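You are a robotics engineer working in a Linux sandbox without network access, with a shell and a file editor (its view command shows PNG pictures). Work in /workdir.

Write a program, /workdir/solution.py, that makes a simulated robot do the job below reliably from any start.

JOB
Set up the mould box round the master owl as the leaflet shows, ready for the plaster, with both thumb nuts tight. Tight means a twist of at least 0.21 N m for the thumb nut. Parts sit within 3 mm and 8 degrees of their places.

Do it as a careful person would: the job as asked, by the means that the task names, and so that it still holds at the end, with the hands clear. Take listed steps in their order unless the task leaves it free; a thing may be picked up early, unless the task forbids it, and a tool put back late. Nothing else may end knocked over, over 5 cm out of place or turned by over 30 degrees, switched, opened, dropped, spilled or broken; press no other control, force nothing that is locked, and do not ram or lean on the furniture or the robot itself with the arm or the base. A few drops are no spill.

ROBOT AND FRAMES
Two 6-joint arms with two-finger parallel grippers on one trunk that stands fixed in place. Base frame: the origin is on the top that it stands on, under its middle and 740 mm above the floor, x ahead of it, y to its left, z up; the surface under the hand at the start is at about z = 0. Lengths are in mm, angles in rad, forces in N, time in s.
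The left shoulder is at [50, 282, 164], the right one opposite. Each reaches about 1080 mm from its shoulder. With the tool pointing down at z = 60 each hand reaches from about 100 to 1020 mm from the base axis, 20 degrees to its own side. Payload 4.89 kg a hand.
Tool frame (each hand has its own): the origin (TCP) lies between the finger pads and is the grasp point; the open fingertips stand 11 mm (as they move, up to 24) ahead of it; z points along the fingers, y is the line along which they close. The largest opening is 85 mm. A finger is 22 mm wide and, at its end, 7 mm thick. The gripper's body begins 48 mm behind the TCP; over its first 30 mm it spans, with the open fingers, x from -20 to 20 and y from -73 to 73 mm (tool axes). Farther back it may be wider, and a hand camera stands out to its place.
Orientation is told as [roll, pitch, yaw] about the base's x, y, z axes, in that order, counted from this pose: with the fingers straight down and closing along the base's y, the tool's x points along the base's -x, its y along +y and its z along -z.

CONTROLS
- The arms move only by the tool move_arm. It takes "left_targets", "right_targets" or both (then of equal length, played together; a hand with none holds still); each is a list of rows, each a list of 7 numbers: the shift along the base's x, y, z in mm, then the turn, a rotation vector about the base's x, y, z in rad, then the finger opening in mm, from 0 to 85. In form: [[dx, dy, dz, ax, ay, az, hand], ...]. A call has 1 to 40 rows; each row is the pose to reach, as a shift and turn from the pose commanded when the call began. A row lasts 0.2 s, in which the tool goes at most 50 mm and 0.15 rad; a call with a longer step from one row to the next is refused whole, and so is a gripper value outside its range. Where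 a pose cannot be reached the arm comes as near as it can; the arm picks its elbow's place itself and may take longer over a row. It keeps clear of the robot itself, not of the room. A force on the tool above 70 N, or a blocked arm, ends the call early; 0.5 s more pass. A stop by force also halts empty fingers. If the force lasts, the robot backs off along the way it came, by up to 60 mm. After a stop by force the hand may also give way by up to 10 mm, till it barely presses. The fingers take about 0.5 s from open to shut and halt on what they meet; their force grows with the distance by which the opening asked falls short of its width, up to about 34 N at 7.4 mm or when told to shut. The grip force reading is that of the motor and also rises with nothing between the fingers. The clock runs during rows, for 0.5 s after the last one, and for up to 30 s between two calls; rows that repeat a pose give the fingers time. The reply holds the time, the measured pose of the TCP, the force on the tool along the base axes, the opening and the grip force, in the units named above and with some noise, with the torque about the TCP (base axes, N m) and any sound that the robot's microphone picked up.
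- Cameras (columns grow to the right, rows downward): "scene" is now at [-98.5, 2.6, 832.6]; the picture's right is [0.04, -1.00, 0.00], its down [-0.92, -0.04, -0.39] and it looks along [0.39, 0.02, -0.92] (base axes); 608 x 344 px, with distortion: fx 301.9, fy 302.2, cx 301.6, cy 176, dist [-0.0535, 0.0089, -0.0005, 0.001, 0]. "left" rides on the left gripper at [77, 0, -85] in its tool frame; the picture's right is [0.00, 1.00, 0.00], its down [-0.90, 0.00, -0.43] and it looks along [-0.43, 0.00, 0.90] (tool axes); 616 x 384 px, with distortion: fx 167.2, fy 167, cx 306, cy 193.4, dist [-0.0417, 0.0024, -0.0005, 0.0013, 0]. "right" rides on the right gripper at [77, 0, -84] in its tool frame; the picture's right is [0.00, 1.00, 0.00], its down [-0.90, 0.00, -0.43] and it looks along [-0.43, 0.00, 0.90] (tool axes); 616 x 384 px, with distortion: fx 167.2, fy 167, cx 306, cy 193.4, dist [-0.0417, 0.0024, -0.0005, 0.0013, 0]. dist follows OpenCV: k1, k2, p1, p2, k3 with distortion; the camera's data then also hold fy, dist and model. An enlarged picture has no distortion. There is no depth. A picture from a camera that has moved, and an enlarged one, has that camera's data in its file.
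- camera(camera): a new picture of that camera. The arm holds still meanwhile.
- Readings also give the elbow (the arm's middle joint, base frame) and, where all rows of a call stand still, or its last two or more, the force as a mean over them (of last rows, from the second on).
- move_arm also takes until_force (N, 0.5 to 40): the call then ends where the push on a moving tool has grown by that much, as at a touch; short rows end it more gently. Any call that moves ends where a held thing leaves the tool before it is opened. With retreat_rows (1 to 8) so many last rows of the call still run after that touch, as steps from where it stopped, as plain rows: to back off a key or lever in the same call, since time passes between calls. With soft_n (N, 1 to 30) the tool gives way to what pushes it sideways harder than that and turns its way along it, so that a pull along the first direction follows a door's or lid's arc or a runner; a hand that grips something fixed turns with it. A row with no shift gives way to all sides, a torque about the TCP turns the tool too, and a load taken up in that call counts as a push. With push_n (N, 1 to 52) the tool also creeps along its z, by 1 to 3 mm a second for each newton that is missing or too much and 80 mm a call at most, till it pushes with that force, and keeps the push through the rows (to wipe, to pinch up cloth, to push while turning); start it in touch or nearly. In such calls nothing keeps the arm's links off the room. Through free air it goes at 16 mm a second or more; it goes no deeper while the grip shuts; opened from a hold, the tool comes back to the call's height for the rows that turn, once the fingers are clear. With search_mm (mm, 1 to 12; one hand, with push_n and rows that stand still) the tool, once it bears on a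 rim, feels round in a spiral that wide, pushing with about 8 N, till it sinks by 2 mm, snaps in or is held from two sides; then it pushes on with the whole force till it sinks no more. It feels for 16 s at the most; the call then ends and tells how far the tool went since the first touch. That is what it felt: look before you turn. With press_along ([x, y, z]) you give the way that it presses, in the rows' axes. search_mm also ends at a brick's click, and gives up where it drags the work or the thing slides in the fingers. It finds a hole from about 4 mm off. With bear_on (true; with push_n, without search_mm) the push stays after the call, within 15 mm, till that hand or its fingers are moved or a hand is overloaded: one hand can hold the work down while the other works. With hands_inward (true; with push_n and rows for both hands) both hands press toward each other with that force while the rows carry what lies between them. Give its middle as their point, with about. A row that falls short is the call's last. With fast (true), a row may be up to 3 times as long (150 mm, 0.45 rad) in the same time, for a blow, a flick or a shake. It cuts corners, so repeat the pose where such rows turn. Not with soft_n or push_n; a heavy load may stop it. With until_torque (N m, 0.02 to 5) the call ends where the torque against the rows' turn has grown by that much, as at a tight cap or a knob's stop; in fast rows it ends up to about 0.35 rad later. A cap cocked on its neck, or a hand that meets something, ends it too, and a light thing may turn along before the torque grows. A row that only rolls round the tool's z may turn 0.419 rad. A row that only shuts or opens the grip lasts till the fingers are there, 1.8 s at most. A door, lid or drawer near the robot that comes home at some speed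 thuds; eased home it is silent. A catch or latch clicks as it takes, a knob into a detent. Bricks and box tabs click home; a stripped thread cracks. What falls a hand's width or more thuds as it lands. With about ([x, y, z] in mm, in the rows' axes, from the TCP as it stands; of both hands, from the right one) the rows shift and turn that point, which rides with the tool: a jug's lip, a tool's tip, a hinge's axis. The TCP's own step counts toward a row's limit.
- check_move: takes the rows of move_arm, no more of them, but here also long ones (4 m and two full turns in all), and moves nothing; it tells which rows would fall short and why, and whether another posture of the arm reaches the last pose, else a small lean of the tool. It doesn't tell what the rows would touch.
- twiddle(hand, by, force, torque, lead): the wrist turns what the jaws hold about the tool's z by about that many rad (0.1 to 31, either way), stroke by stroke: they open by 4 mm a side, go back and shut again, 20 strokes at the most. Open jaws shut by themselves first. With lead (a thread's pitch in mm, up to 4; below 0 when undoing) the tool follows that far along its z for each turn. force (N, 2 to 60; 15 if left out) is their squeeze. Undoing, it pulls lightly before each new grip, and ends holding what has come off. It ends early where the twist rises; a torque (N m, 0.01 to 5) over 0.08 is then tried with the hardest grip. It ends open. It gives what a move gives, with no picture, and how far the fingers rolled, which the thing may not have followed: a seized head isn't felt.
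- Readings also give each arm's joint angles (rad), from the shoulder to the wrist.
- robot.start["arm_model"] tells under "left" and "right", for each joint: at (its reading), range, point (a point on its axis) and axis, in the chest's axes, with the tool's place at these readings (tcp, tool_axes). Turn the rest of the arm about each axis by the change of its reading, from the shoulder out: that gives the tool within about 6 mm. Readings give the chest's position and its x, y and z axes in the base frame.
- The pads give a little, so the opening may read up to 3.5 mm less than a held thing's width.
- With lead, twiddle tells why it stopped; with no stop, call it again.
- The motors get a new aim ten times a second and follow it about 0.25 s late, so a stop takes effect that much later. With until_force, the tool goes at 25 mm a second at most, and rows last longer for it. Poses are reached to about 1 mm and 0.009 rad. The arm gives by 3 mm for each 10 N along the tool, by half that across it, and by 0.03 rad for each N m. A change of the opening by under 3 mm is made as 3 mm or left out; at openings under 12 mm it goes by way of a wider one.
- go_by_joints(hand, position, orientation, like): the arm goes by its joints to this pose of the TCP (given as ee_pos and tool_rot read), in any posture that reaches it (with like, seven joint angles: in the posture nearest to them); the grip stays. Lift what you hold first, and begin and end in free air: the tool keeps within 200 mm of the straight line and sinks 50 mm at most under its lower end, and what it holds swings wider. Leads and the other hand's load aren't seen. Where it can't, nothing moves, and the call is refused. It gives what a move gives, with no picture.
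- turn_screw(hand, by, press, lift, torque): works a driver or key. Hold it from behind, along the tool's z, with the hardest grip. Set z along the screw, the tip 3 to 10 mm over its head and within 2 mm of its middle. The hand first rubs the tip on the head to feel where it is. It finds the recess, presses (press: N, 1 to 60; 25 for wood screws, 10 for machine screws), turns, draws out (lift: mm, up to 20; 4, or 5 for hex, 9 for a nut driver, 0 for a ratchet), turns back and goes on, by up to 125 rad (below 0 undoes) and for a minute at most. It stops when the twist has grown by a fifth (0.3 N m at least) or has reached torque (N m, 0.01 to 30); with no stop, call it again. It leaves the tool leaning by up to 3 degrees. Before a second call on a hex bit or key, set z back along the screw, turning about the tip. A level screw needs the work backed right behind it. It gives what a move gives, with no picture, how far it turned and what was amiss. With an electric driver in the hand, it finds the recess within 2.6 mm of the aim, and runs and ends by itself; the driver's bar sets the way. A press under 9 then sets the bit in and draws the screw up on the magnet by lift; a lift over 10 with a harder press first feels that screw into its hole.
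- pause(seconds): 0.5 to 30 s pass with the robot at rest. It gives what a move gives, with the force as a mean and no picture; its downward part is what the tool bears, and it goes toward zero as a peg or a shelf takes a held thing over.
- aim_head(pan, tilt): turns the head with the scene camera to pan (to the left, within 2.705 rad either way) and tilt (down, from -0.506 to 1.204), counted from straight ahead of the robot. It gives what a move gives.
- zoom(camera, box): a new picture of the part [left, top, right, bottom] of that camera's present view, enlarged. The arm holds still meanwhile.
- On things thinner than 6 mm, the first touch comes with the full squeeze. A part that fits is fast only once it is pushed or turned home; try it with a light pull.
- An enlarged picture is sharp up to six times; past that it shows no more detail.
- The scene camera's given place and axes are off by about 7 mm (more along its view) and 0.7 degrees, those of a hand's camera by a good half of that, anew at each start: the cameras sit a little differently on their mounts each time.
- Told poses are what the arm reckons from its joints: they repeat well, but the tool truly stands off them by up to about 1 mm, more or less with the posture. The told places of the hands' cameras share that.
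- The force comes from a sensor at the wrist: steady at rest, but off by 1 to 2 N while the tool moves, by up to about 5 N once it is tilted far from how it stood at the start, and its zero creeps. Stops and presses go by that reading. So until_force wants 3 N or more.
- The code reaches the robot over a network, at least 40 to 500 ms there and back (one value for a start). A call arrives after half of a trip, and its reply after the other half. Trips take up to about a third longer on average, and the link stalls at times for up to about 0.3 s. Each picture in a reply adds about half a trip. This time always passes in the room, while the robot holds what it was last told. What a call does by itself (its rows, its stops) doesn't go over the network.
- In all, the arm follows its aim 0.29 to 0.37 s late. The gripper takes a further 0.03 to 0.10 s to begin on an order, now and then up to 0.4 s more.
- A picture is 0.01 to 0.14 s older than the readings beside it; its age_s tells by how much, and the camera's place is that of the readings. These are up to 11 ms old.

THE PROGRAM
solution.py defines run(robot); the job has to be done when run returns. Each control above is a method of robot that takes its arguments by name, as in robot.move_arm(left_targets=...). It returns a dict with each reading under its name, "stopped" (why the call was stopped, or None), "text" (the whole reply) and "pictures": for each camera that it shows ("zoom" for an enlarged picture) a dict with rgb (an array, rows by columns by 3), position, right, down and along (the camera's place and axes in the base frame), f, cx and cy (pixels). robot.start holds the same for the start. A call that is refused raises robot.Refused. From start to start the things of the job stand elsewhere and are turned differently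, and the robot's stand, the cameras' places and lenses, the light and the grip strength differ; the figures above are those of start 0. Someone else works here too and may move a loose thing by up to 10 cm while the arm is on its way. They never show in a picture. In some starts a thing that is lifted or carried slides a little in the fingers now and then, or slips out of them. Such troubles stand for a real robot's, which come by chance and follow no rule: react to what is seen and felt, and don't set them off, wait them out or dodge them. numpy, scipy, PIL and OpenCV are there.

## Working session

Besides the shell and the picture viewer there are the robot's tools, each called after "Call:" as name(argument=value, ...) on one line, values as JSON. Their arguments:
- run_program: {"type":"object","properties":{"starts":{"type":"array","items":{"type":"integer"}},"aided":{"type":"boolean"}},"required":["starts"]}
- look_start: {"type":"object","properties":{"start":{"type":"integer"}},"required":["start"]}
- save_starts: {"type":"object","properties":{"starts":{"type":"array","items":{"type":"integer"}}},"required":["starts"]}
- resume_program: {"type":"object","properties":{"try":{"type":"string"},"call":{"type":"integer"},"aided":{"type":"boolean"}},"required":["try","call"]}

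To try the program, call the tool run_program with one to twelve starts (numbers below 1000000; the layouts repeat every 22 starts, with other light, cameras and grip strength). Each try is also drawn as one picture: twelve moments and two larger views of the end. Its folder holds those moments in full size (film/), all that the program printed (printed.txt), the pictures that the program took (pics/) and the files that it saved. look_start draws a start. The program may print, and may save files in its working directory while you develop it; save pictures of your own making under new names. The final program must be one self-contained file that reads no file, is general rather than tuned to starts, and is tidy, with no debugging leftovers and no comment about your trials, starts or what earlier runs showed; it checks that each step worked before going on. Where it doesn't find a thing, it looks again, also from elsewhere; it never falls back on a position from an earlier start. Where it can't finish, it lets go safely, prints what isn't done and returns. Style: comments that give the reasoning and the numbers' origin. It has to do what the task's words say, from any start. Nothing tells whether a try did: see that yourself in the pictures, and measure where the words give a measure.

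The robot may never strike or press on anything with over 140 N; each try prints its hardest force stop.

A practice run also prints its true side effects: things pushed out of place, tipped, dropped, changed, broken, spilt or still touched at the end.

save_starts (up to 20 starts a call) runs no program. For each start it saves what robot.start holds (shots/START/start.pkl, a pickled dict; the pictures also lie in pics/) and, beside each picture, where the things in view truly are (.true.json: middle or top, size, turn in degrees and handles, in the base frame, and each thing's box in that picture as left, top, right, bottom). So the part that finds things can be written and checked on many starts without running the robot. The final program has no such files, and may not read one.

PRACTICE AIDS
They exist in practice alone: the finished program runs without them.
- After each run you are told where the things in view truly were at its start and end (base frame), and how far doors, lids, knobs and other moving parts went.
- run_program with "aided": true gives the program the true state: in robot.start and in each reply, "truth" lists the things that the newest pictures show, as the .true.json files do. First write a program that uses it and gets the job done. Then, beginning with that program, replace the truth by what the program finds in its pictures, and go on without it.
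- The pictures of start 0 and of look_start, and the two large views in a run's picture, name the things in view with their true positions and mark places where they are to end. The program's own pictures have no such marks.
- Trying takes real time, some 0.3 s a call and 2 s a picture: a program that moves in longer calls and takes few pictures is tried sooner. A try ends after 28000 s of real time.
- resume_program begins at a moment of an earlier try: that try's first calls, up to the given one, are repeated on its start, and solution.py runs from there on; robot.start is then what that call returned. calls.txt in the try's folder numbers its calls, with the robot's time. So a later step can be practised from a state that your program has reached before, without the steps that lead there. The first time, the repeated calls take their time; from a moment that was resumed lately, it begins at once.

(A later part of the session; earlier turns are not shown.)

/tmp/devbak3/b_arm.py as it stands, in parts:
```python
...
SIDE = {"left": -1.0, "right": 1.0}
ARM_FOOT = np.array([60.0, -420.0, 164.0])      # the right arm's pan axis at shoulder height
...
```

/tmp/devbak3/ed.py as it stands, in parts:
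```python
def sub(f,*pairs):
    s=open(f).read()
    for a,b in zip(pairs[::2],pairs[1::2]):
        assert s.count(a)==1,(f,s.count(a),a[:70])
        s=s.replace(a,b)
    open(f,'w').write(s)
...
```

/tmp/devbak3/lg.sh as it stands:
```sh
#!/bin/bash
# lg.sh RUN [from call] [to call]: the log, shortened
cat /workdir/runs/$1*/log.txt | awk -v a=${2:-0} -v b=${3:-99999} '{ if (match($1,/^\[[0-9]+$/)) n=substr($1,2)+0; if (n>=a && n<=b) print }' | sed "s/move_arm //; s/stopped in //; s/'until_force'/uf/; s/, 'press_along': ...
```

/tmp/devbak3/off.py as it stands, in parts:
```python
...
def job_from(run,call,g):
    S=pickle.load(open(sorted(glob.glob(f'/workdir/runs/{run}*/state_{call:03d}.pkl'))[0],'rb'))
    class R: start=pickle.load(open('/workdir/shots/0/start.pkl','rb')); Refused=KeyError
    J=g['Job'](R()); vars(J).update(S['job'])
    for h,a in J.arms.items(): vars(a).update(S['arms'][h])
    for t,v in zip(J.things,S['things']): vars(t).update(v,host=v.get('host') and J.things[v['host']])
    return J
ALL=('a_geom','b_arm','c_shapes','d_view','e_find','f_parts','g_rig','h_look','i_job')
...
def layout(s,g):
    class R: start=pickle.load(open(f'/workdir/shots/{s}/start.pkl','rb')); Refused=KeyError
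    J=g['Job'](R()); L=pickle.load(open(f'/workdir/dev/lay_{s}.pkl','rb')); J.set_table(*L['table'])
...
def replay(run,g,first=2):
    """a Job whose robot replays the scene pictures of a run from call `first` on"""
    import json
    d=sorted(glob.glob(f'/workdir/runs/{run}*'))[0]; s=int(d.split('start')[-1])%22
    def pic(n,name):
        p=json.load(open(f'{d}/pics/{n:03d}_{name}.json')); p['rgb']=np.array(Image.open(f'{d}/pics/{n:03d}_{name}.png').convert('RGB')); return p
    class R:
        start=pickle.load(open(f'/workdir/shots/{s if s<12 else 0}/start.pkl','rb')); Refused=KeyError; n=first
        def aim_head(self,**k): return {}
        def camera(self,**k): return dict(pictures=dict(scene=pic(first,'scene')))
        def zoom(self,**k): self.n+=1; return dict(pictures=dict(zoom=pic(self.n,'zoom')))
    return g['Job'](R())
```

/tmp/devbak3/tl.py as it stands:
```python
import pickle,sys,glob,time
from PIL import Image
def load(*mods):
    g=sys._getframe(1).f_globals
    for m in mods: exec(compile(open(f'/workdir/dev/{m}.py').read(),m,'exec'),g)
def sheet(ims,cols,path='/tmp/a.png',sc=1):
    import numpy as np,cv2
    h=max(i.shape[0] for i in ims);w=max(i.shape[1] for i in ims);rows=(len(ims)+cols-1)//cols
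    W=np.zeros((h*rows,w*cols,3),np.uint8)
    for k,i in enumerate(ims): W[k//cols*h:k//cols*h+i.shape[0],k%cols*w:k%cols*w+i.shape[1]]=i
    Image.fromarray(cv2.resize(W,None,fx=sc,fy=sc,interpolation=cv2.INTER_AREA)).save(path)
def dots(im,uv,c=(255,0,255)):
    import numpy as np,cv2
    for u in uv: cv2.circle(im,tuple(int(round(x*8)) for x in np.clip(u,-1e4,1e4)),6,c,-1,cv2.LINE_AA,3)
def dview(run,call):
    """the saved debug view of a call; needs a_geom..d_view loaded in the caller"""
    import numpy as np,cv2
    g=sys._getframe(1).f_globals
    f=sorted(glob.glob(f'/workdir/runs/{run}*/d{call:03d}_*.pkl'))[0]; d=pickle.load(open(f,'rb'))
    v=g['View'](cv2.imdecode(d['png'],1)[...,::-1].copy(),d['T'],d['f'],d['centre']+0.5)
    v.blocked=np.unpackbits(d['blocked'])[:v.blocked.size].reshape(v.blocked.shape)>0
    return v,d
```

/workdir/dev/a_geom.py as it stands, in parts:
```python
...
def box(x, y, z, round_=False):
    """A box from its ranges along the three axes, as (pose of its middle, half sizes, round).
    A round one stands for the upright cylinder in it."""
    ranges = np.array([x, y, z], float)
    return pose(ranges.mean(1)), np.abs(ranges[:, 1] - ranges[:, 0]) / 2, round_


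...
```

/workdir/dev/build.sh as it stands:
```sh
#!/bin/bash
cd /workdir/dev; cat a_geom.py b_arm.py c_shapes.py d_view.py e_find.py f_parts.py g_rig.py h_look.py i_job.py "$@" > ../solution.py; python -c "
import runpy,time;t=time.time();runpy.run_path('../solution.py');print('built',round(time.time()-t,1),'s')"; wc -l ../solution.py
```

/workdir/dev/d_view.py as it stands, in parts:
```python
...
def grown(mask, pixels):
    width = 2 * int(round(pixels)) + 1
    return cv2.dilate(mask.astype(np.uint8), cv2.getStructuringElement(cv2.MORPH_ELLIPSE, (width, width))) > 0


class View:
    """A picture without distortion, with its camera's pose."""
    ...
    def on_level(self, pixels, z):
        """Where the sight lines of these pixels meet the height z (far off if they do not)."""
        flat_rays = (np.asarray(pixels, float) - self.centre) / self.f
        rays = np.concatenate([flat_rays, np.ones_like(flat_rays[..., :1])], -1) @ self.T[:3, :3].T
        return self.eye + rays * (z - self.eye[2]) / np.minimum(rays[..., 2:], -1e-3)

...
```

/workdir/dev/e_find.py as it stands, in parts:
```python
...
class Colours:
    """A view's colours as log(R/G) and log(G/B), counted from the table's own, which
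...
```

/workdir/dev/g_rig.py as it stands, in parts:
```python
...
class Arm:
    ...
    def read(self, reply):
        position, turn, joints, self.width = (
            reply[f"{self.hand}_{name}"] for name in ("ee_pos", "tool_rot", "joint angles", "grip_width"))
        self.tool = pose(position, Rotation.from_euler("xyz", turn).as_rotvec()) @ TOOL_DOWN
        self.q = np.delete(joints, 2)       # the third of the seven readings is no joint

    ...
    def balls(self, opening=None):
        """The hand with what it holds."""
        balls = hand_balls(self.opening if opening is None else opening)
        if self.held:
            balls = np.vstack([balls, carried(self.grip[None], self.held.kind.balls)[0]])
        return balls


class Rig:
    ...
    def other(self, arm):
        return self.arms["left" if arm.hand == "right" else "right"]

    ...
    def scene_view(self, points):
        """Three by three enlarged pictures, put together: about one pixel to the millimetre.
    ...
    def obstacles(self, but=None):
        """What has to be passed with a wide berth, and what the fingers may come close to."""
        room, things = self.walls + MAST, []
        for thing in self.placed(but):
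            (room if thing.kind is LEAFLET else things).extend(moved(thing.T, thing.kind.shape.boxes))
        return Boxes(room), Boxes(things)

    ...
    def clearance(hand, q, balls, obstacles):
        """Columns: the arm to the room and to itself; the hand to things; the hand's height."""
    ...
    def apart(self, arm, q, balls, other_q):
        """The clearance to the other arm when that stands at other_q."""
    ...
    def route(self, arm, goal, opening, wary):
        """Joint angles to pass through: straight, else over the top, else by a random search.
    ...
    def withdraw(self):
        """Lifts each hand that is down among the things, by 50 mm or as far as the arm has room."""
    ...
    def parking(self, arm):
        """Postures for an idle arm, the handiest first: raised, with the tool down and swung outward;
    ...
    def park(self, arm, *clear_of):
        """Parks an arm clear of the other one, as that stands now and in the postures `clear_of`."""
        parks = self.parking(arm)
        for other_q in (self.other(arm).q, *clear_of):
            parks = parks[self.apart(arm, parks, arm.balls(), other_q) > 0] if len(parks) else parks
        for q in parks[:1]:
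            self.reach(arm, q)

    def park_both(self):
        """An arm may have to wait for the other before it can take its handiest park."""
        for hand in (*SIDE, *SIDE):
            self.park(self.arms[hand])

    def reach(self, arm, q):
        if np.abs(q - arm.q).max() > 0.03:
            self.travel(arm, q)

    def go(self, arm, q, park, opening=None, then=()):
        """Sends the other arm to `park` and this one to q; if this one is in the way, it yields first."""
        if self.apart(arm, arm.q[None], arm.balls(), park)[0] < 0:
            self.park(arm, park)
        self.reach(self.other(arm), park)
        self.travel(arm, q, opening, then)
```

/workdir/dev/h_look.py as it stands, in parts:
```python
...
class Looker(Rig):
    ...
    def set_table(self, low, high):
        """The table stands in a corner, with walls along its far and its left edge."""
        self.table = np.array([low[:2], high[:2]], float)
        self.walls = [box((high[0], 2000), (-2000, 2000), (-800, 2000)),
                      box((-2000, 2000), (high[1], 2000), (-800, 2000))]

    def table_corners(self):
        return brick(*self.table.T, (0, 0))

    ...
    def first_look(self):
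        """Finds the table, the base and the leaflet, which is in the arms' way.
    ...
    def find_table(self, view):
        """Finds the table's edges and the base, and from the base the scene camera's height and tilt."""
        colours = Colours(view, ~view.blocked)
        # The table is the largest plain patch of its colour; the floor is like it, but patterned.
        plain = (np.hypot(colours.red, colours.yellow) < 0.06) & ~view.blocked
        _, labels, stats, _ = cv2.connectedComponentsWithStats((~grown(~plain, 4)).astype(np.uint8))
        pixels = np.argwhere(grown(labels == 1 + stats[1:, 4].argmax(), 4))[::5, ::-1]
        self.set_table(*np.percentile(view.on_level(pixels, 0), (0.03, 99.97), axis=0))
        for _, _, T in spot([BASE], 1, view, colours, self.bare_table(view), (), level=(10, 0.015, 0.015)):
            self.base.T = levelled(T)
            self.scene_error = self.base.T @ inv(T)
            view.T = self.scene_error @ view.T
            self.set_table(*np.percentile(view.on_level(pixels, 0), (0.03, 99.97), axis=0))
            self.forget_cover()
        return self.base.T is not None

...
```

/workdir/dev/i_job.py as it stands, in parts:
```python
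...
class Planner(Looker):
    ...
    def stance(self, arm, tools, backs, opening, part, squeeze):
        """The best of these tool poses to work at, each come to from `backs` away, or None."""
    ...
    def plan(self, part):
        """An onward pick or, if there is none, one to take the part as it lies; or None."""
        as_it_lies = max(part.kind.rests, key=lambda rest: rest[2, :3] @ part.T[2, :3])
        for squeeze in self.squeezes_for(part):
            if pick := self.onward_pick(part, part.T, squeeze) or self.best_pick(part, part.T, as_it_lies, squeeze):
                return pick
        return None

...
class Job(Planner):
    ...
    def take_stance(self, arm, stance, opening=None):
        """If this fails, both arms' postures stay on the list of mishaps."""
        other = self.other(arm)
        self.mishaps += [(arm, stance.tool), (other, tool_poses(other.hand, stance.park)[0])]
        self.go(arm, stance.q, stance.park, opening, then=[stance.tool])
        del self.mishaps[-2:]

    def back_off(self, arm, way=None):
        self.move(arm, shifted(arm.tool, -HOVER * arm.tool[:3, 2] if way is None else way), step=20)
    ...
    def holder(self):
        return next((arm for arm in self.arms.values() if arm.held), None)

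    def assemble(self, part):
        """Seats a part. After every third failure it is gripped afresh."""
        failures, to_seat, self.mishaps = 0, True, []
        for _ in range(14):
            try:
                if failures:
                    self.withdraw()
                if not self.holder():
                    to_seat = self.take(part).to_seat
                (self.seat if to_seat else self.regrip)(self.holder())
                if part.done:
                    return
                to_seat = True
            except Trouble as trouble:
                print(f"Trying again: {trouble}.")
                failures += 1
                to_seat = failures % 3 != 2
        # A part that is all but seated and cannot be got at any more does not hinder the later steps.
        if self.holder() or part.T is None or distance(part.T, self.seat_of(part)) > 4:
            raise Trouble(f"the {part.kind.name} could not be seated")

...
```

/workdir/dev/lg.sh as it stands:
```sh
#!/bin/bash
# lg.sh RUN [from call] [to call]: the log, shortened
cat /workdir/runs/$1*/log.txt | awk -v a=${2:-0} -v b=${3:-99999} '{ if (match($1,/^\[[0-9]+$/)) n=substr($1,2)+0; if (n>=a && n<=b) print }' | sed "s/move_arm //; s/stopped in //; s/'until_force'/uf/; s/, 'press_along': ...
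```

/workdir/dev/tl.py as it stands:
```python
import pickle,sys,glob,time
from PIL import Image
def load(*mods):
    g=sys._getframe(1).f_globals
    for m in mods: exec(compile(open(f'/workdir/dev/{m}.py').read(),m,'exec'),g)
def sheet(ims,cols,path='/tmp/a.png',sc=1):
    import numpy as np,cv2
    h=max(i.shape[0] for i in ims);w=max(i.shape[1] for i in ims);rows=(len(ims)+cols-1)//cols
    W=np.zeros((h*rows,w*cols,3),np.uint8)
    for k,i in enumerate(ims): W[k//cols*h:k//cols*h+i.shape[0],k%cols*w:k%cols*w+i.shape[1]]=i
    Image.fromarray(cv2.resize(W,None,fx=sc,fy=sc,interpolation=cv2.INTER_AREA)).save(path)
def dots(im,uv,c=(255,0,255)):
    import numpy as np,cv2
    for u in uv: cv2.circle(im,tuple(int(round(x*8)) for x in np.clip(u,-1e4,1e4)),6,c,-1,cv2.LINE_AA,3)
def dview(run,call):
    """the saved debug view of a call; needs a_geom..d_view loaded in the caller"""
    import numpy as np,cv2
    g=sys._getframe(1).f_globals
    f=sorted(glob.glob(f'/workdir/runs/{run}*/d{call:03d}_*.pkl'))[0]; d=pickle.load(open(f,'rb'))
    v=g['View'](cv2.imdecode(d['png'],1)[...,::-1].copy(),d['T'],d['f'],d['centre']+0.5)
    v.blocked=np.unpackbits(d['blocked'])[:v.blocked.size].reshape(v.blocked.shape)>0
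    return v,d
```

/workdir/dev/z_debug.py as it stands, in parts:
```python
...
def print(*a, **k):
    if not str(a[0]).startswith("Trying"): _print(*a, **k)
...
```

View /tmp/a.png

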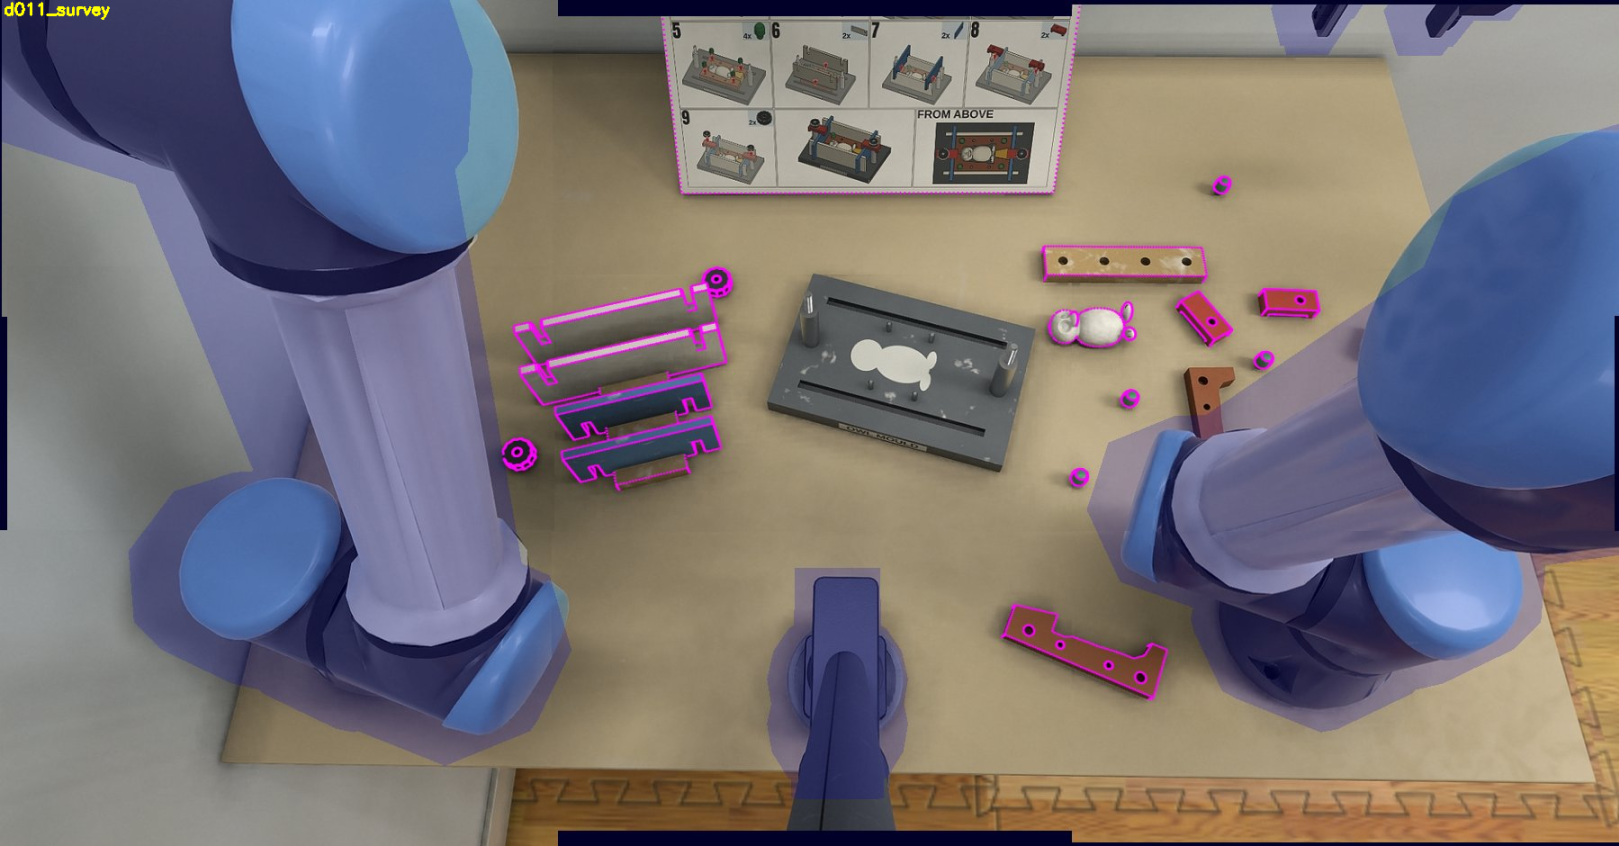

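```bash
cd /workdir/dev; cat > /tmp/f4.py <<'E'
from off import *
load(*ALL)
J=replay('044_start68',globals())
import json
print(open('/workdir/runs/044_start68/calls.txt').read())
J.first_look()
print(J.table, J.base.T[:3,3], J.leaflet.T[:3,3])
E
PYTHONPATH=.:$PYTHONPATH python /tmp/f4.py; grep -h "table \[" ../runs/04[1-4]*/log.txt | cut -c1-90
```

```text
1 1.3 s aim_head
2 1.6 s camera
3 2.0 s zoom
4 2.4 s zoom
5 2.8 s zoom
6 3.2 s zoom
7 3.5 s zoom
8 4.0 s zoom
9 4.3 s zoom
10 4.7 s zoom
11 5.1 s zoom
12 10.1 s check_move
13 12.0 s move_arm

[[ -77.03 -661.94]
 [ 749.09  409.49]] [314.29 -66.86   0.  ] [540.14 -33.55   0.  ]
[32 47s] table [ -78.05 -546.77  747.59  650.38] base [301.53  75.13] -94.2
[32 46s] table [-123.79 -498.96  693.93  693.69] base [252.24  97.83] -84.9
[27 30s] table [ -81.24 -653.46  749.68  533.07] base [312.73 -55.18] -105.4
[32 50s] table [ -75.64 -582.95  744.08  646.93] base [339.54  30.83] -87.4
[32 45s] table [-124.74 -648.88  745.67  545.85] base [330.82 -38.48] -95.8
[32 44s] table [ -77.14 -546.56  745.39  648.43] base [150.26  96.95] 90.8
[32 37s] table [-122.51 -612.81  696.23  595.75] base [272.45  26.54] -84.2
[32 40s] table [ -75.17 -629.55  744.88  598.76] base [358.67  -0.14] -67.1
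[32 45s] table [-124.7  -648.66  745.73  546.05] base [330.83 -38.43] -95.8
[32 43s] table [ -76.99 -546.86  745.52  648.68] base [150.23  96.8 ] 90.9
[32 48s] table [ -78.63 -597.57  747.86  599.8 ] base [305.25 -53.95] -90.0
[32 43s] table [ -75.53 -646.97  746.38  544.81] base [320.73 -31.82] -90.6
[32 38s] table [ -76.38 -644.58  747.78  540.  ] base [330.58 -27.88] -82.2
[32 44s] table [ -79.25 -569.34  748.63  651.09] base [208.25  81.31] 175.2
[32 42s] table [-125.89 -545.83  745.55  646.76] base [302.35  74.87] -94.3
[32 45s] table [-120.8  -496.75  694.48  696.3 ] base [254.    99.21] -85.0
[32 44s] table [ -78.64 -568.71  748.16  650.88] base [208.21  81.24] 175.2
[32 47s] table [ -72.08 -571.84  745.92  647.01] base [341.72  30.39] -87.5
[32 40s] table [-125.13 -640.35  697.15  597.5 ] base [271.8   26.77] -84.1
```

Call:
save_starts(starts=[68,70])

```text
shots/68: start.pkl, pics/000_scene.true.json, pics/000_right.true.json, pics/000_left.true.json
shots/70: start.pkl, pics/000_scene.true.json, pics/000_right.true.json, pics/000_left.true.json
```

```bash
cd /workdir/dev; W=220 ./lg.sh 044_start70 25 75 | grep -v "^.*held\|^.*base (" | head -30; echo ...; W=220 ./lg.sh 044_start70 440 465 | head -40; ls ../runs/044_start70/state*|tail -3; ls ../runs/044_start70/film
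```

```text
[32 40s] calib [-0.78 0.1 1.34] [4.96 2.58 1.14] tilt [-0.55 -0.38] rms 0.14 max 0.40 n 5
[32 40s] table [-125.13 -640.35 697.15 597.5 ] base [271.8 26.77] -84.1
[41 40s] survey 0.3s found [] missing ['claw', 'claw']
[58 66s] calib [ 2.08 4.86 -6.5 ] [ 6.9 1.99 -9.33] tilt [0.14 1.82] rms 1.05 max 3.40 n 5
[58 66s] TROUBLE the views of the base do not agree
[73 86s] calib [ 2.16 2.72 -7.15] [ 1.35 1.21 -6.58] tilt [-0.2 -0.17] rms 0.14 max 0.40 n 5
...
[440 627s] twiddle {'hand': 'right', 'by': 31, 'lead': 1.25, 'torque': 0.3} z 128.40 F [-0.1, -0.1, 1.4] M [0.0, -0.05, 0.01] w 44.1 | fingers rolled: 19.373 / strokes: 7
[441 687s] twiddle {'hand': 'right', 'by': 31, 'lead': 1.25, 'torque': 0.3} z 126.00 F [0.6, 0.2, 0.6] M [-0.04, 0.07, 0.0] w 44.1 | fingers rolled: 15.708 / strokes: 6
[442 712s] twiddle {'hand': 'right', 'by': 31, 'lead': 1.25, 'torque': 0.3} z 125.40 F [0.9, 0.7, 0.3] M [-0.12, 0.11, 0.0] w 44.4 | fingers rolled: 2.251 / strokes: 3 / stopped: the twist at the wrist rose to the torque
[443 724s] twiddle {'hand': 'right', 'by': 31, 'lead': 1.25, 'torque': 0.3} z 125.50 F [0.3, -0.2, 0.4] M [0.02, 0.02, -0.02] w 44.4 | fingers rolled: 0.0 / strokes: 2 / stopped: the twist at the wrist rose to the torque
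[445 726s] base (0.30 -0.60 -0.03 | 0 -1 -5) z -0.10 e 0.75
[446 726s] CHECK 14 thumb nut True (-0.68 -0.35 0.07 | 3 1 -0) e 0.81
[446 726s] plan 2.3s 15 thumb nut [-11. 236. 0.] ('right', 'lean', 0.0, 'open', 45.1, 'park', [-0.6, 0.5], 'ASIDE', 'down', array([-0., -0., -1.]))
[451 739s] sight thumb nut (-2.03 1.60 -0.00 | -0 0 -12)[ 0. -0. -1.] q 0.83
[451 739s] plan 2.0s 15 thumb nut [-13. 237. -0.] ('right', 'lean', 0.0, 'open', 45.1, 'park', [-0.6, 0.5], 'ASIDE', 'down', array([ 0., -0., -1.]))
[454 747s] {uf: 5} z 27.00 F [0.5, 0.6, 0.5] M [-0.11, 0.05, 0.0] w 44.4 | 
[455 748s] grip 29.7 30.5 [0.6, 0.6, 1.0]
[456 750s] free place 1.1s [ 69.02 156.94 0. ]
[459 756s] held (-0.84 -0.04 0.24 | -0 2 12) e 0.81 w 29.7 off seat (121.54 151.20 -25.13 | -3 -0 -0)
[460 762s] {uf: 3} z 44.10 F [0.6, 0.6, 0.9] M [-0.12, 0.06, 0.01] w 29.7 | 
[461 765s] {uf: 3} z 27.00 F [0.4, 0.6, 2.0] M [-0.09, 0.04, 0.0] w 29.7 | row 9: TOUCH
[461 765s] let go at (124.11 148.84 -95.13 | -4 -0 -0)
[463 768s] plan 0.6s 15 thumb nut [ 69. 157. 0.] ('right', 'lean', 0.0, 'open', 45.1, 'park', [0.6, 0.5], 'seat', 'down', array([-0., -0., -1.]))
[463 768s] TROUBLE no free way was found
[463 768s] route None 5.0s
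[464 776s] {uf: 15} z 146.90 F [0.4, 0.8, 1.0] M [-0.13, 0.06, -0.01] w 36.4 | 
[464 776s] plan 0.6s 15 thumb nut [ 69. 157. 0.] ('right', 'lean', 0.0, 'open', 45.1, 'park', [1.2, 0.5], 'seat', 'down', array([-0., -0., -1.]))
[464 776s] TROUBLE no free way was found
[464 776s] route None 5.1s
[464 776s] plan 0.7s 15 thumb nut [ 69. 157. 0.] ('right', 'lean', 0.0, 'open', 45.1, 'park', [0.4, 1.6], 'seat', 'down', array([-0., -0., -1.]))
[464 776s] TROUBLE no free way was found
[464 776s] route None 5.4s
[464 776s] plan 0.8s 15 thumb nut [ 69. 157. 0.] ('right', 'lean', 0.0, 'open', 45.1, 'park', [0.6, 0.5], 'seat', 'down', array([-0., -0., -1.]))
[464 776s] TROUBLE no free way was found
[464 776s] route None 5.4s
[464 776s] plan 0.8s 15 thumb nut [ 69. 157. 0.] ('right', 'lean', 0.0, 'open', 45.1, 'park', [1.2, 0.5], 'seat', 'down', array([-0., -0., -1.]))
[464 776s] TROUBLE no free way was found
[464 776s] route None 6.1s
[464 776s] plan 0.9s 15 thumb nut [ 69. 157. 0.] ('right', 'lean', 0.0, 'open', 45.1, 'park', [0.4, 1.6], 'seat', 'down', array([-0., -0., -1.]))
[464 776s] TROUBLE no free way was found
[464 776s] route None 5.5s
[464 776s] plan 0.8s 15 thumb nut [ 69. 157. 0.] ('right', 'lean', 0.0, 'open', 45.1, 'park', [0.6, 0.5], 'seat', 'down', array([-0., -0., -1.]))
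[464 776s] TROUBLE no free way was found
[464 776s] route None 5.6s
[464 776s] plan 0.8s 15 thumb nut [ 69. 157. 0.] ('right', 'lean', 0.0, 'open', 45.1, 'park', [1.2, 0.5], 'seat', 'down', array([-0., -0., -1.]))
[464 776s] TROUBLE no free way was found
../runs/044_start70/state_446.pkl
../runs/044_start70/state_463.pkl
../runs/044_start70/state_464.pkl
00_0s.png
01_22s.png
02_66s.png
03_93s.png
04_132s.png
05_166s.png
06_232s.png
07_293s.png
08_407s.png
09_503s.png
10_724s.png
11_776s.png
```

View /workdir/runs/044_start70/film.png

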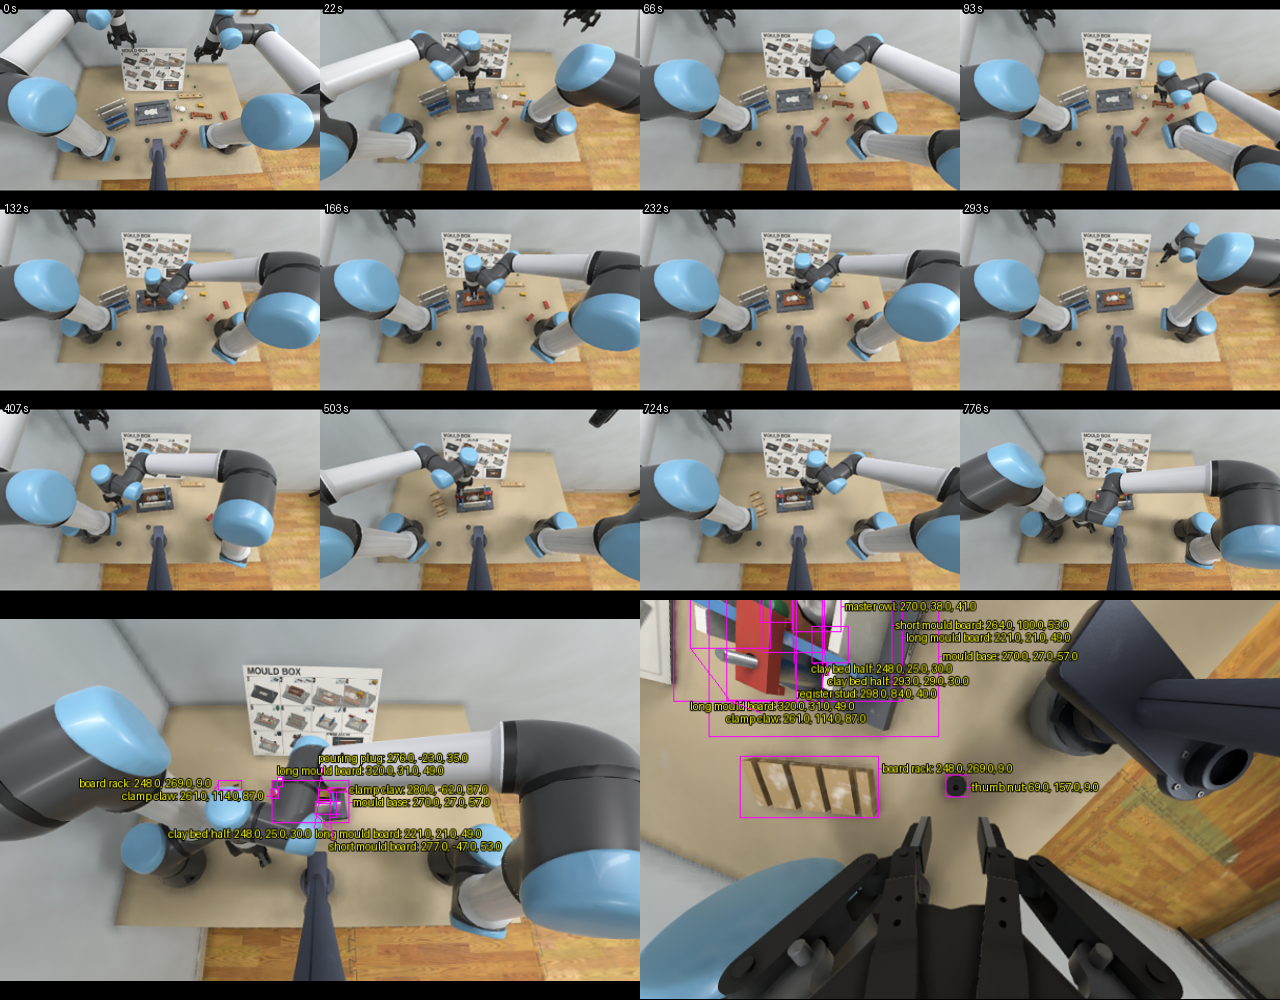

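```bash
cd /workdir/dev; cat > /tmp/f5.py <<'E'
from off import *
load(*ALL); g=globals()
for call in (463,464):
    J=job_from('044_start70',call,g)
    L,R=J.arms['left'],J.arms['right']; print('left',L.q,'right',R.q,R.tool[:3,3])
    print('parks L',J.parking(L)[:,[0,2]].tolist())
    print('apart R to L parks',[round(J.apart(R,R.q[None],R.balls(),p)[0]) for p in J.parking(L)],'now',J.apart(R,R.q[None],R.balls(),L.q))
    print('clear L',J.clearance('left',L.q[None],L.balls(),J.obstacles()),'clear R',J.clearance('right',R.q[None],R.balls(),J.obstacles()))
    pick=J.plan(J.parts[15]); print(pick.arm.hand,pick.stance.q,pick.stance.park)
    for nm,a,goal in (('L to park',L,pick.stance.park),('R to q',R,pick.stance.q),('R to park',R,J.parking(R)[0]),('L to park0',L,J.parking(L)[0])):
        t=time.time()
        try: w=J.route(a,goal,a.width,0); print(nm,len(w),round(time.time()-t,1))
        except Trouble as e: print(nm,e,round(time.time()-t,1))
    q=np.linspace(L.q,pick.stance.park,13)
    print(np.c_[q[:,0],J.clearance('left',q,L.balls(),J.obstacles()),J.apart(L,q,L.balls(),R.q)].T)
E
PYTHONPATH=.:$PYTHONPATH python /tmp/f5.py
```

```text
left [-0.6  -0.16  0.51  0.36  1.57 -0.  ] right [ 1.31  0.32  1.87  2.2   1.57 -0.8 ] [ 73.4 149.9  96.6]
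parks L [[-0.2, 1.6], [-0.05, 1.6], [0.1, 1.6], [0.0, 0.5], [-0.6, 0.5], [0.6, 0.5], [1.2, 0.5], [0.4, 1.6], [0.8, 1.6]]
apart R to L parks [-12, -13, -11, -12, 3, 40, 122, 13, -7] now [2.01]
clear L [[ 24.    60.   686.31]] clear R [[22.11 56.02 72.96]]
right [ 1.32  0.33  1.84  2.18  1.57 -0.77] [ 0.6  -0.15  0.5   0.35  1.57  0.  ]
L to park no free way was found 5.3
R to q 2 0.0
R to park 3 0.6
L to park0 no free way was found 3.5
[[ -0.6   -0.5   -0.4   -0.3   -0.2   -0.1   -0.     0.1    0.2    0.3    0.4    0.5    0.6 ]
 [ 24.    24.    24.    24.    24.    24.    24.    24.    24.    24.    24.    24.    24.  ]
 [ 60.    60.    60.    60.    60.    60.    60.    60.    60.    60.    60.    60.    60.  ]
 [686.31 686.36 686.42 686.48 686.53 686.59 686.64 686.7  686.75 686.81 686.86 686.91 686.97]
 [  2.16  -5.27 -10.26 -12.44 -11.68 -13.06 -11.87 -11.24  -6.39   2.01  13.09  26.02  40.17]]
left [-0.6  -0.16  0.51  0.36  1.57 -0.  ] right [ 1.31  0.26  1.81  2.07  1.57 -0.8 ] [ 73.2 149.8 146.9]
parks L [[-0.2, 1.6], [-0.05, 1.6], [0.1, 1.6], [0.0, 0.5], [-0.6, 0.5], [0.6, 0.5], [1.2, 0.5], [0.4, 1.6], [0.8, 1.6]]
apart R to L parks [-13, -13, -7, -10, -3, 48, 129, 20, -21] now [-4.2]
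clear L [[ 24.    60.   686.31]] clear R [[ 24.    60.   123.45]]
right [ 1.32  0.33  1.84  2.18  1.57 -0.77] [ 0.6  -0.15  0.5   0.35  1.57  0.  ]
L to park no free way was found 5.2
R to q 3 0.2
R to park 3 0.7
L to park0 there is no room for the arm at its goal 0.0
[[ -0.6   -0.5   -0.4   -0.3   -0.2   -0.1   -0.     0.1    0.2    0.3    0.4    0.5    0.6 ]
 [ 24.    24.    24.    24.    24.    24.    24.    24.    24.    24.    24.    24.    24.  ]
 [ 60.    60.    60.    60.    60.    60.    60.    60.    60.    60.    60.    60.    60.  ]
 [686.31 686.36 686.42 686.48 686.53 686.59 686.64 686.7  686.75 686.81 686.86 686.91 686.97]
 [ -4.04 -10.37 -13.98 -14.6  -13.61 -13.42 -10.44  -4.87   2.94  12.59  23.68  35.85  48.78]]
```

```bash
cd /workdir/dev; cat > /tmp/f6.py <<'E'
from off import *
import os
load(*ALL)
seen=set()
for d in sorted(glob.glob('/workdir/runs/0[2-4]*'))[::-1]:
    s=int(d.split('start')[-1]); 
    if s in seen or not os.path.exists(d+'/d011_survey.jpg'): continue
    seen.add(s)
    J=replay(os.path.basename(d),globals())
    try:
        J.call("aim_head", pan=0.0, tilt=1.17); J.scene_lens=J.call("camera", camera="scene")["pictures"]["scene"]
        # the arms as they stood
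        S=pickle.load(open(f'/workdir/shots/{s}/start.pkl','rb'))
    except Exception as e: print(s,'no shot'); continue
    for a in J.arms.values(): a.read(S)
    view=J.scene_view(J.table_corners())
    pickle.dump(dict(rgb=cv2.imencode('.png',view.rgb)[1],T=view.T,f=view.f,centre=view.centre,blocked=np.packbits(view.blocked)),open(f'/tmp/sv_{s}.pkl','wb'))
    print(s,end=' ')
E
ls ../shots; ls -d ../runs/0[2-4]* | sed 's/.*start//' | sort -n | uniq | tr '\n' ' '; df -h /tmp /workdir | cat
```

```text
0
1
10
11
2
3
4
5
6
68
7
70
8
9
6 7 10 11 22 23 24 25 26 27 28 30 31 32 33 44 45 46 47 48 49 50 51 52 53 54 55 66 67 68 69 70 Filesystem      Size  Used Avail Use% Mounted on
/dev/vda        252G  8.4G   73G  11% /
/dev/vda        252G  8.4G   73G  11% /
```

Call:
save_starts(starts=[22,23,24,25,26,27,28,30,31,32,33,44,45,46,47,48,49,50,51])

```text
shots/22: start.pkl, pics/000_scene.true.json, pics/000_right.true.json, pics/000_left.true.json
shots/23: start.pkl, pics/000_scene.true.json, pics/000_right.true.json, pics/000_left.true.json
shots/24: start.pkl, pics/000_scene.true.json, pics/000_right.true.json, pics/000_left.true.json
shots/25: start.pkl, pics/000_scene.true.json, pics/000_right.true.json, pics/000_left.true.json
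shots/26: start.pkl, pics/000_scene.true.json, pics/000_right.true.json, pics/000_left.true.json
shots/27: start.pkl, pics/000_scene.true.json, pics/000_right.true.json, pics/000_left.true.json
shots/28: start.pkl, pics/000_scene.true.json, pics/000_right.true.json, pics/000_left.true.json
shots/30: start.pkl, pics/000_scene.true.json, pics/000_right.true.json, pics/000_left.true.json
shots/31: start.pkl, pics/000_scene.true.json, pics/000_right.true.json, pics/000_left.true.json
shots/32: start.pkl, pics/000_scene.true.json, pics/000_right.true.json, pics/000_left.true.json
shots/33: start.pkl, pics/000_scene.true.json, pics/000_right.true.json, pics/000_left.true.json
shots/44: start.pkl, pics/000_scene.true.json, pics/000_right.true.json, pics/000_left.true.json
shots/45: start.pkl, pics/000_scene.true.json, pics/000_right.true.json, pics/000_left.true.json
shots/46: start.pkl, pics/000_scene.true.json, pics/000_right.true.json, pics/000_left.true.json
shots/47: start.pkl, pics/000_scene.true.json, pics/000_right.true.json, pics/000_left.true.json
shots/48: start.pkl, pics/000_scene.true.json, pics/000_right.true.json, pics/000_left.true.json
shots/49: start.pkl, pics/000_scene.true.json, pics/000_right.true.json, pics/000_left.true.json
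shots/50: start.pkl, pics/000_scene.true.json, pics/000_right.true.json, pics/000_left.true.json
shots/51: start.pkl, pics/000_scene.true.json, pics/000_right.true.json, pics/000_left.true.json
```

Call:
save_starts(starts=[52,53,54,55,66,67,69])

```text
shots/52: start.pkl, pics/000_scene.true.json, pics/000_right.true.json, pics/000_left.true.json
shots/53: start.pkl, pics/000_scene.true.json, pics/000_right.true.json, pics/000_left.true.json
shots/54: start.pkl, pics/000_scene.true.json, pics/000_right.true.json, pics/000_left.true.json
shots/55: start.pkl, pics/000_scene.true.json, pics/000_right.true.json, pics/000_left.true.json
shots/66: start.pkl, pics/000_scene.true.json, pics/000_right.true.json, pics/000_left.true.json
shots/67: start.pkl, pics/000_scene.true.json, pics/000_right.true.json, pics/000_left.true.json
shots/69: start.pkl, pics/000_scene.true.json, pics/000_right.true.json, pics/000_left.true.json
```

```bash
cd /workdir/dev; PYTHONPATH=.:$PYTHONPATH python /tmp/f6.py; cat > /tmp/f7.py <<'E'
from off import *
load(*ALL)
ims=[]
for s in sorted((int(f.split('_')[-1][:-4]) for f in glob.glob('/tmp/sv_*.pkl')),key=lambda s:(s%22,s)):
    d=pickle.load(open(f'/tmp/sv_{s}.pkl','rb')); view=View(cv2.imdecode(d['rgb'],1),d['T'],d['f'],d['centre']+.5)
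    view.blocked=np.unpackbits(d['blocked'])[:view.blocked.size].reshape(view.blocked.shape)>0
    colours = Colours(view, ~view.blocked)
    plain = (np.hypot(colours.red, colours.yellow) < 0.06) & ~view.blocked
    _, labels, stats, _ = cv2.connectedComponentsWithStats((~grown(~plain, 4)).astype(np.uint8))
    order=1+np.argsort(-stats[1:,4]); out=[]
    for k in order[:4]:
        if stats[k,4]<300: break
        pixels = np.argwhere(grown(labels == k, 4))[::5, ::-1]
        b=np.percentile(view.on_level(pixels, 0), (0.03, 99.97), axis=0)[:,:2]
        out.append('%dk:x%d..%d y%d..%d'%(round(stats[k,4]/1000),*b.T.ravel()) if stats[k,4]>=1000 else '%d:x%d..%d y%d..%d'%(stats[k,4],*b.T.ravel()))
    print(s%22,s,' | '.join(out))
    im=view.rgb.copy(); im[labels==order[0]]//=np.array([1,2,1],np.uint8); im[(labels>0)&(labels!=order[0])]=(0,255,0); im=cv2.resize(im,(400,210),interpolation=cv2.INTER_AREA); cv2.putText(im,str(s),(4,16),0,.6,(255,255,0),2); ims.append(im)
sheet(ims,5)
E
PYTHONPATH=.:$PYTHONPATH python /tmp/f7.py
```

```text
70 69 68 55 67 66 54 53 52 51 50 49 48 47 46 45 44 7 0 44 557k:x-81..759 y-553..659
0 66 514k:x-122..745 y-536..648
1 45 588k:x-128..687 y-507..679
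1 67 581k:x-126..691 y-488..709
2 46 518k:x-79..755 y-665..529 | 7k:x-64..3 y402..543 | 432:x-127..-88 y282..295
2 68 461k:x-77..738 y-657..393 | 8k:x-64..0 y353..531
3 47 515k:x-78..730 y-561..651
3 69 536k:x-56..774 y-548..675
4 48 578k:x-110..716 y-618..592
4 70 590k:x-125..686 y-629..593
5 49 562k:x-64..765 y-626..611 | 829:x-128..-71 y317..332
6 50 469k:x-123..762 y-646..566 | 496:x185..220 y-646..-612
7 7 479k:x-68..754 y-551..647 | 11k:x-69..7 y-553..-369 | 429:x184..216 y615..648
7 51 514k:x-74..733 y-536..639
8 52 507k:x-74..755 y-593..605
9 53 490k:x-68..765 y-649..555 | 527:x183..219 y-650..-617
10 54 461k:x-73..736 y-639..527 | 8k:x-66..1 y381..538 | 948:x187..234 y-640..-596 | 480:x390..433 y141..229
11 55 536k:x-84..733 y-555..652Traceback (most recent call last):
  File "/tmp/f6.py", line 16, in <module>
    view=J.scene_view(J.table_corners())
  File "g_rig", line 149, in scene_view
  File "g_rig", line 134, in zoom
  File "g_rig", line 82, in call
  File "/workdir/dev/off.py", line 27, in zoom
    def zoom(self,**k): self.n+=1; return dict(pictures=dict(zoom=pic(self.n,'zoom')))
                                                                  ~~~^^^^^^^^^^^^^^^
  File "/workdir/dev/off.py", line 22, in pic
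    p=json.load(open(f'{d}/pics/{n:03d}_{name}.json')); p['rgb']=np.array(Image.open(f'{d}/pics/{n:03d}_{name}.png').convert('RGB')); return p
                ~~~~^^^^^^^^^^^^^^^^^^^^^^^^^^^^^^^^^
FileNotFoundError: [Errno 2] No such file or directory: '/workdir/runs/026_start33/pics/010_zoom.json'
```

View /tmp/a.png

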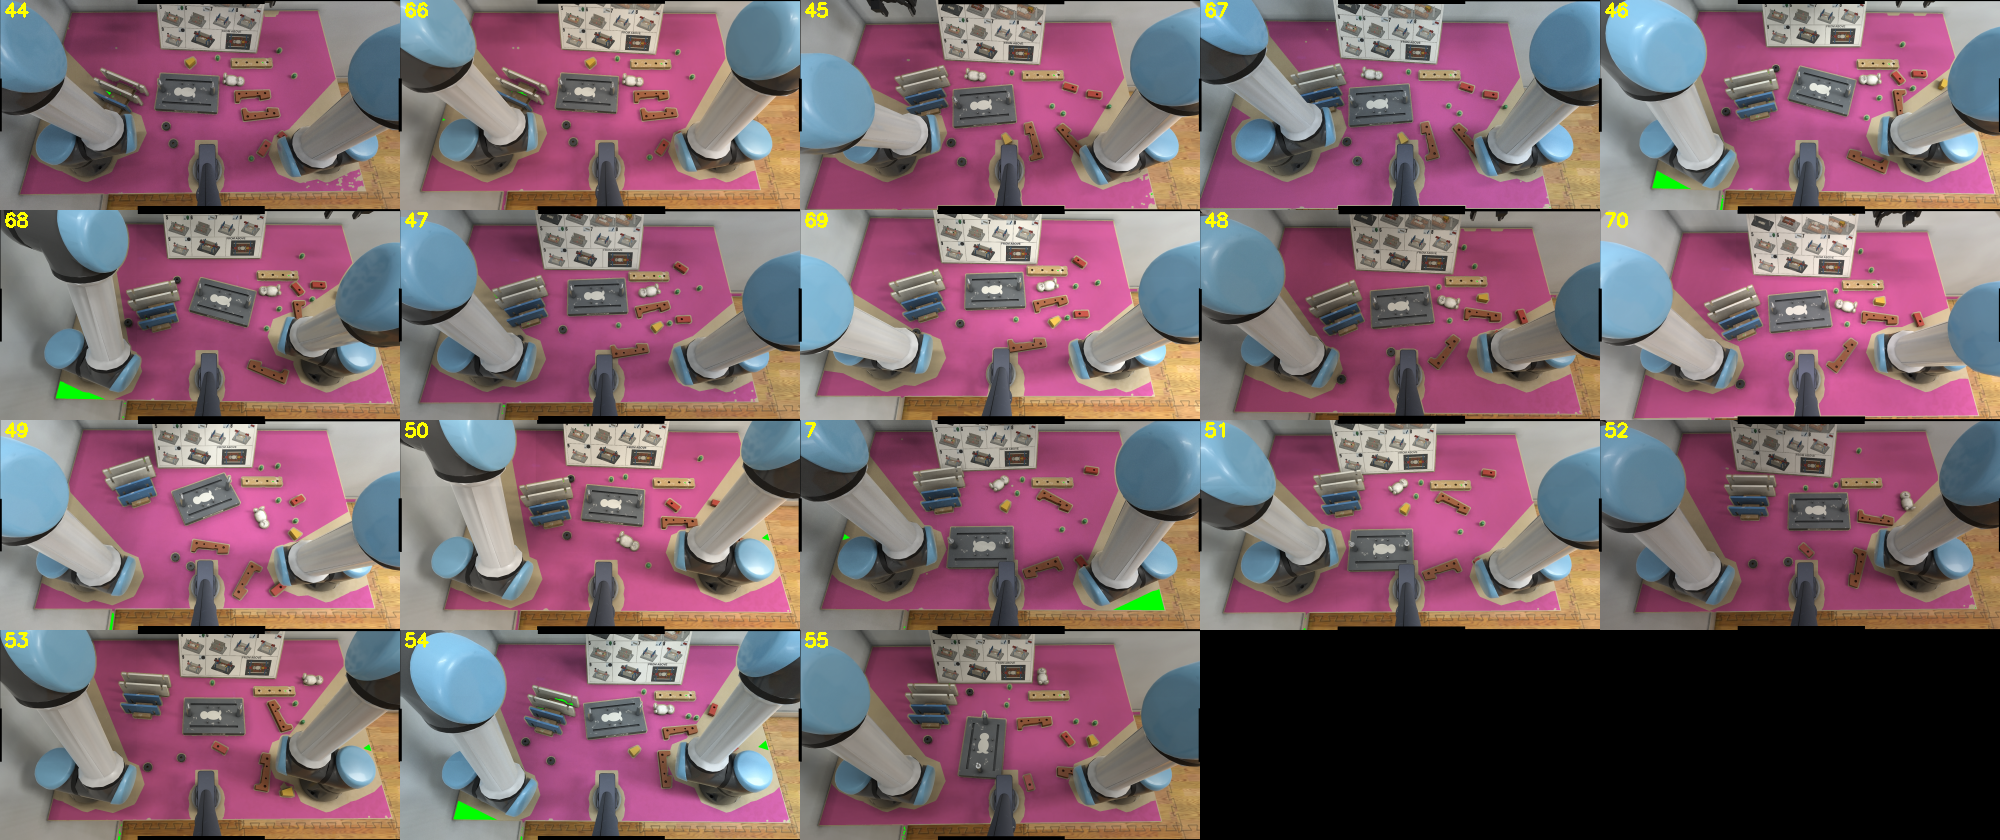

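```bash
cd /workdir/dev; cat > /tmp/p.py <<'E'
from ed import sub
sub('h_look.py','''        """The table stands in a corner, with walls along its far and its left edge."""
        self.table = np.array([low[:2], high[:2]], float)
        self.walls = [box((high[0], 2000), (-2000, 2000), (-800, 2000)),
                      box((-2000, 2000), (high[1], 2000), (-800, 2000))]
''','''        """The table stands in a corner, with walls along its far and its left edge.
        The left arm may hide that edge, but its foot stands on the table and is 150 mm wide."""
        far, left = high[0], max(high[1], -ARM_FOOT[1] + 90)
        self.table = np.array([low[:2], (far, left)], float)
        self.walls = [box((far, 2000), (-2000, 2000), (-800, 2000)), box((-2000, 2000), (left, 2000), (-800, 2000))]
''','''        # The table is the largest plain patch of its colour; the floor is like it, but patterned.
''','''        # The table is the largest plain patch of its colour, with the corners that the arms cut off from it.
        # The floor is like it, but patterned: its plain specks are under 1/400 as large.
''','''        pixels = np.argwhere(grown(labels == 1 + stats[1:, 4].argmax(), 4))[::5, ::-1]
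''','''        large = np.r_[False, stats[1:, 4] > stats[1:, 4].max() / 200]
        pixels = np.argwhere(grown(large[labels], 4))[::5, ::-1]
''')
sub('g_rig.py','''        for hand in (*SIDE, *SIDE):
            self.park(self.arms[hand])
''','''        for hand in (*SIDE, *SIDE):
            with contextlib.suppress(Trouble):
                self.park(self.arms[hand])
''','''        if self.apart(arm, arm.q[None], arm.balls(), park)[0] < 0:
            self.park(arm, park)
        self.reach(self.other(arm), park)
''','''        other = self.other(arm)
        swing = np.linspace(other.q, park, 7)[1:]
        if np.abs(park - other.q).max() > 0.03 and self.apart(other, swing, other.balls(), arm.q).min() < 0:
            self.park(arm, *swing)
        self.reach(other, park)
''')
sub('i_job.py','''        """Seats a part. After every third failure it is gripped afresh."""''','''        """Seats a part. After every third failure it is gripped afresh, and the arms start from their parks."""''',
'''                    self.withdraw()
                if not self.holder():
''','''                    self.withdraw()
                if failures % 3 == 2 and not self.holder():
                    self.park_both()
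                if not self.holder():
''')
E
PYTHONPATH=.:$PYTHONPATH python /tmp/p.py; cat mklay.py | head -40; cat cov.py | head -40
```

```text
from off import *
load(*ALL)
NAMES={'register stud':STUD,'clamp claw':CLAW,'thumb nut':NUT,'master owl':OWL,'pouring plug':PLUG}
for s in range(12):
    S=pickle.load(open(f'../runs/007_start{s}/survey.pkl','rb'))
    class R:
        start=pickle.load(open(f'/workdir/shots/{s}/start.pkl','rb')); Refused=KeyError; n=0
        def aim_head(self,**k): return {}
        def camera(self,**k): return dict(pictures=dict(scene=S['wide']))
        def zoom(self,**k): self.n+=1; return dict(pictures=dict(zoom=S['zooms'][(self.n-1)%9]))
    J=Job(R()); J.first_look()
    truth={(t['name'],*t['centre']):t for t in S['truth']}
    for f in glob.glob(f'/workdir/shots/{s}/pics/*.true.json'):
        import json; truth.update({(t['name'],*t['centre']):t for t in json.load(open(f))['things']})
    b=[t for t in truth.values() if t['name']=='mould base'][0]
    tb=flat(*b['centre'][:2],np.radians(b['yaw'])); J.align_scene(tb,flat(0,0,PI*(angle(tb,J.base.T)>1.5)))
    miss=[t.kind.name for t in J.missing()]
    for t in truth.values():
        if t['name'] in NAMES and not any(p.T is not None and p.kind is NAMES[t['name']] and np.hypot(*(p.T[:2,3]-t['centre'][:2]))<15 for p in J.parts):
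            p=next((p for p in J.missing() if p.kind is NAMES[t['name']]),None)
            if p: p.T=flat(*t['centre'][:2],np.radians(t['yaw']))
    print(s,'missing',miss,'still',[t.kind.name for t in J.missing()],J.table.round().ravel(),'base',J.base.T[:2,3].round(),b['yaw'])
    pickle.dump(dict(table=J.table,T=[t.T for t in J.things]),open(f'lay_{s}.pkl','wb'))
from off import *
load(*ALL)
for s in eval(sys.argv[1]):
    J=layout(s,globals()); out=[]; t0=time.time()
    for part in J.parts:
        if part.T is None: out.append('?'); part.T=J.seat_of(part); continue
        try:
            p=J.plan(part); out.append(p.arm.hand[0].upper()+('%d'%round(np.arccos(min(-p.stance.tool[2,2],1))/.26)).strip('0')+('' if p.to_seat else 'a'))
        except Trouble as e: out.append('FAIL(%s %d %d)'%(part.kind.name,*part.T[:2,3]))
        part.T=J.seat_of(part)
    print(s,' '.join(out),'%.0fs'%(time.time()-t0))
```

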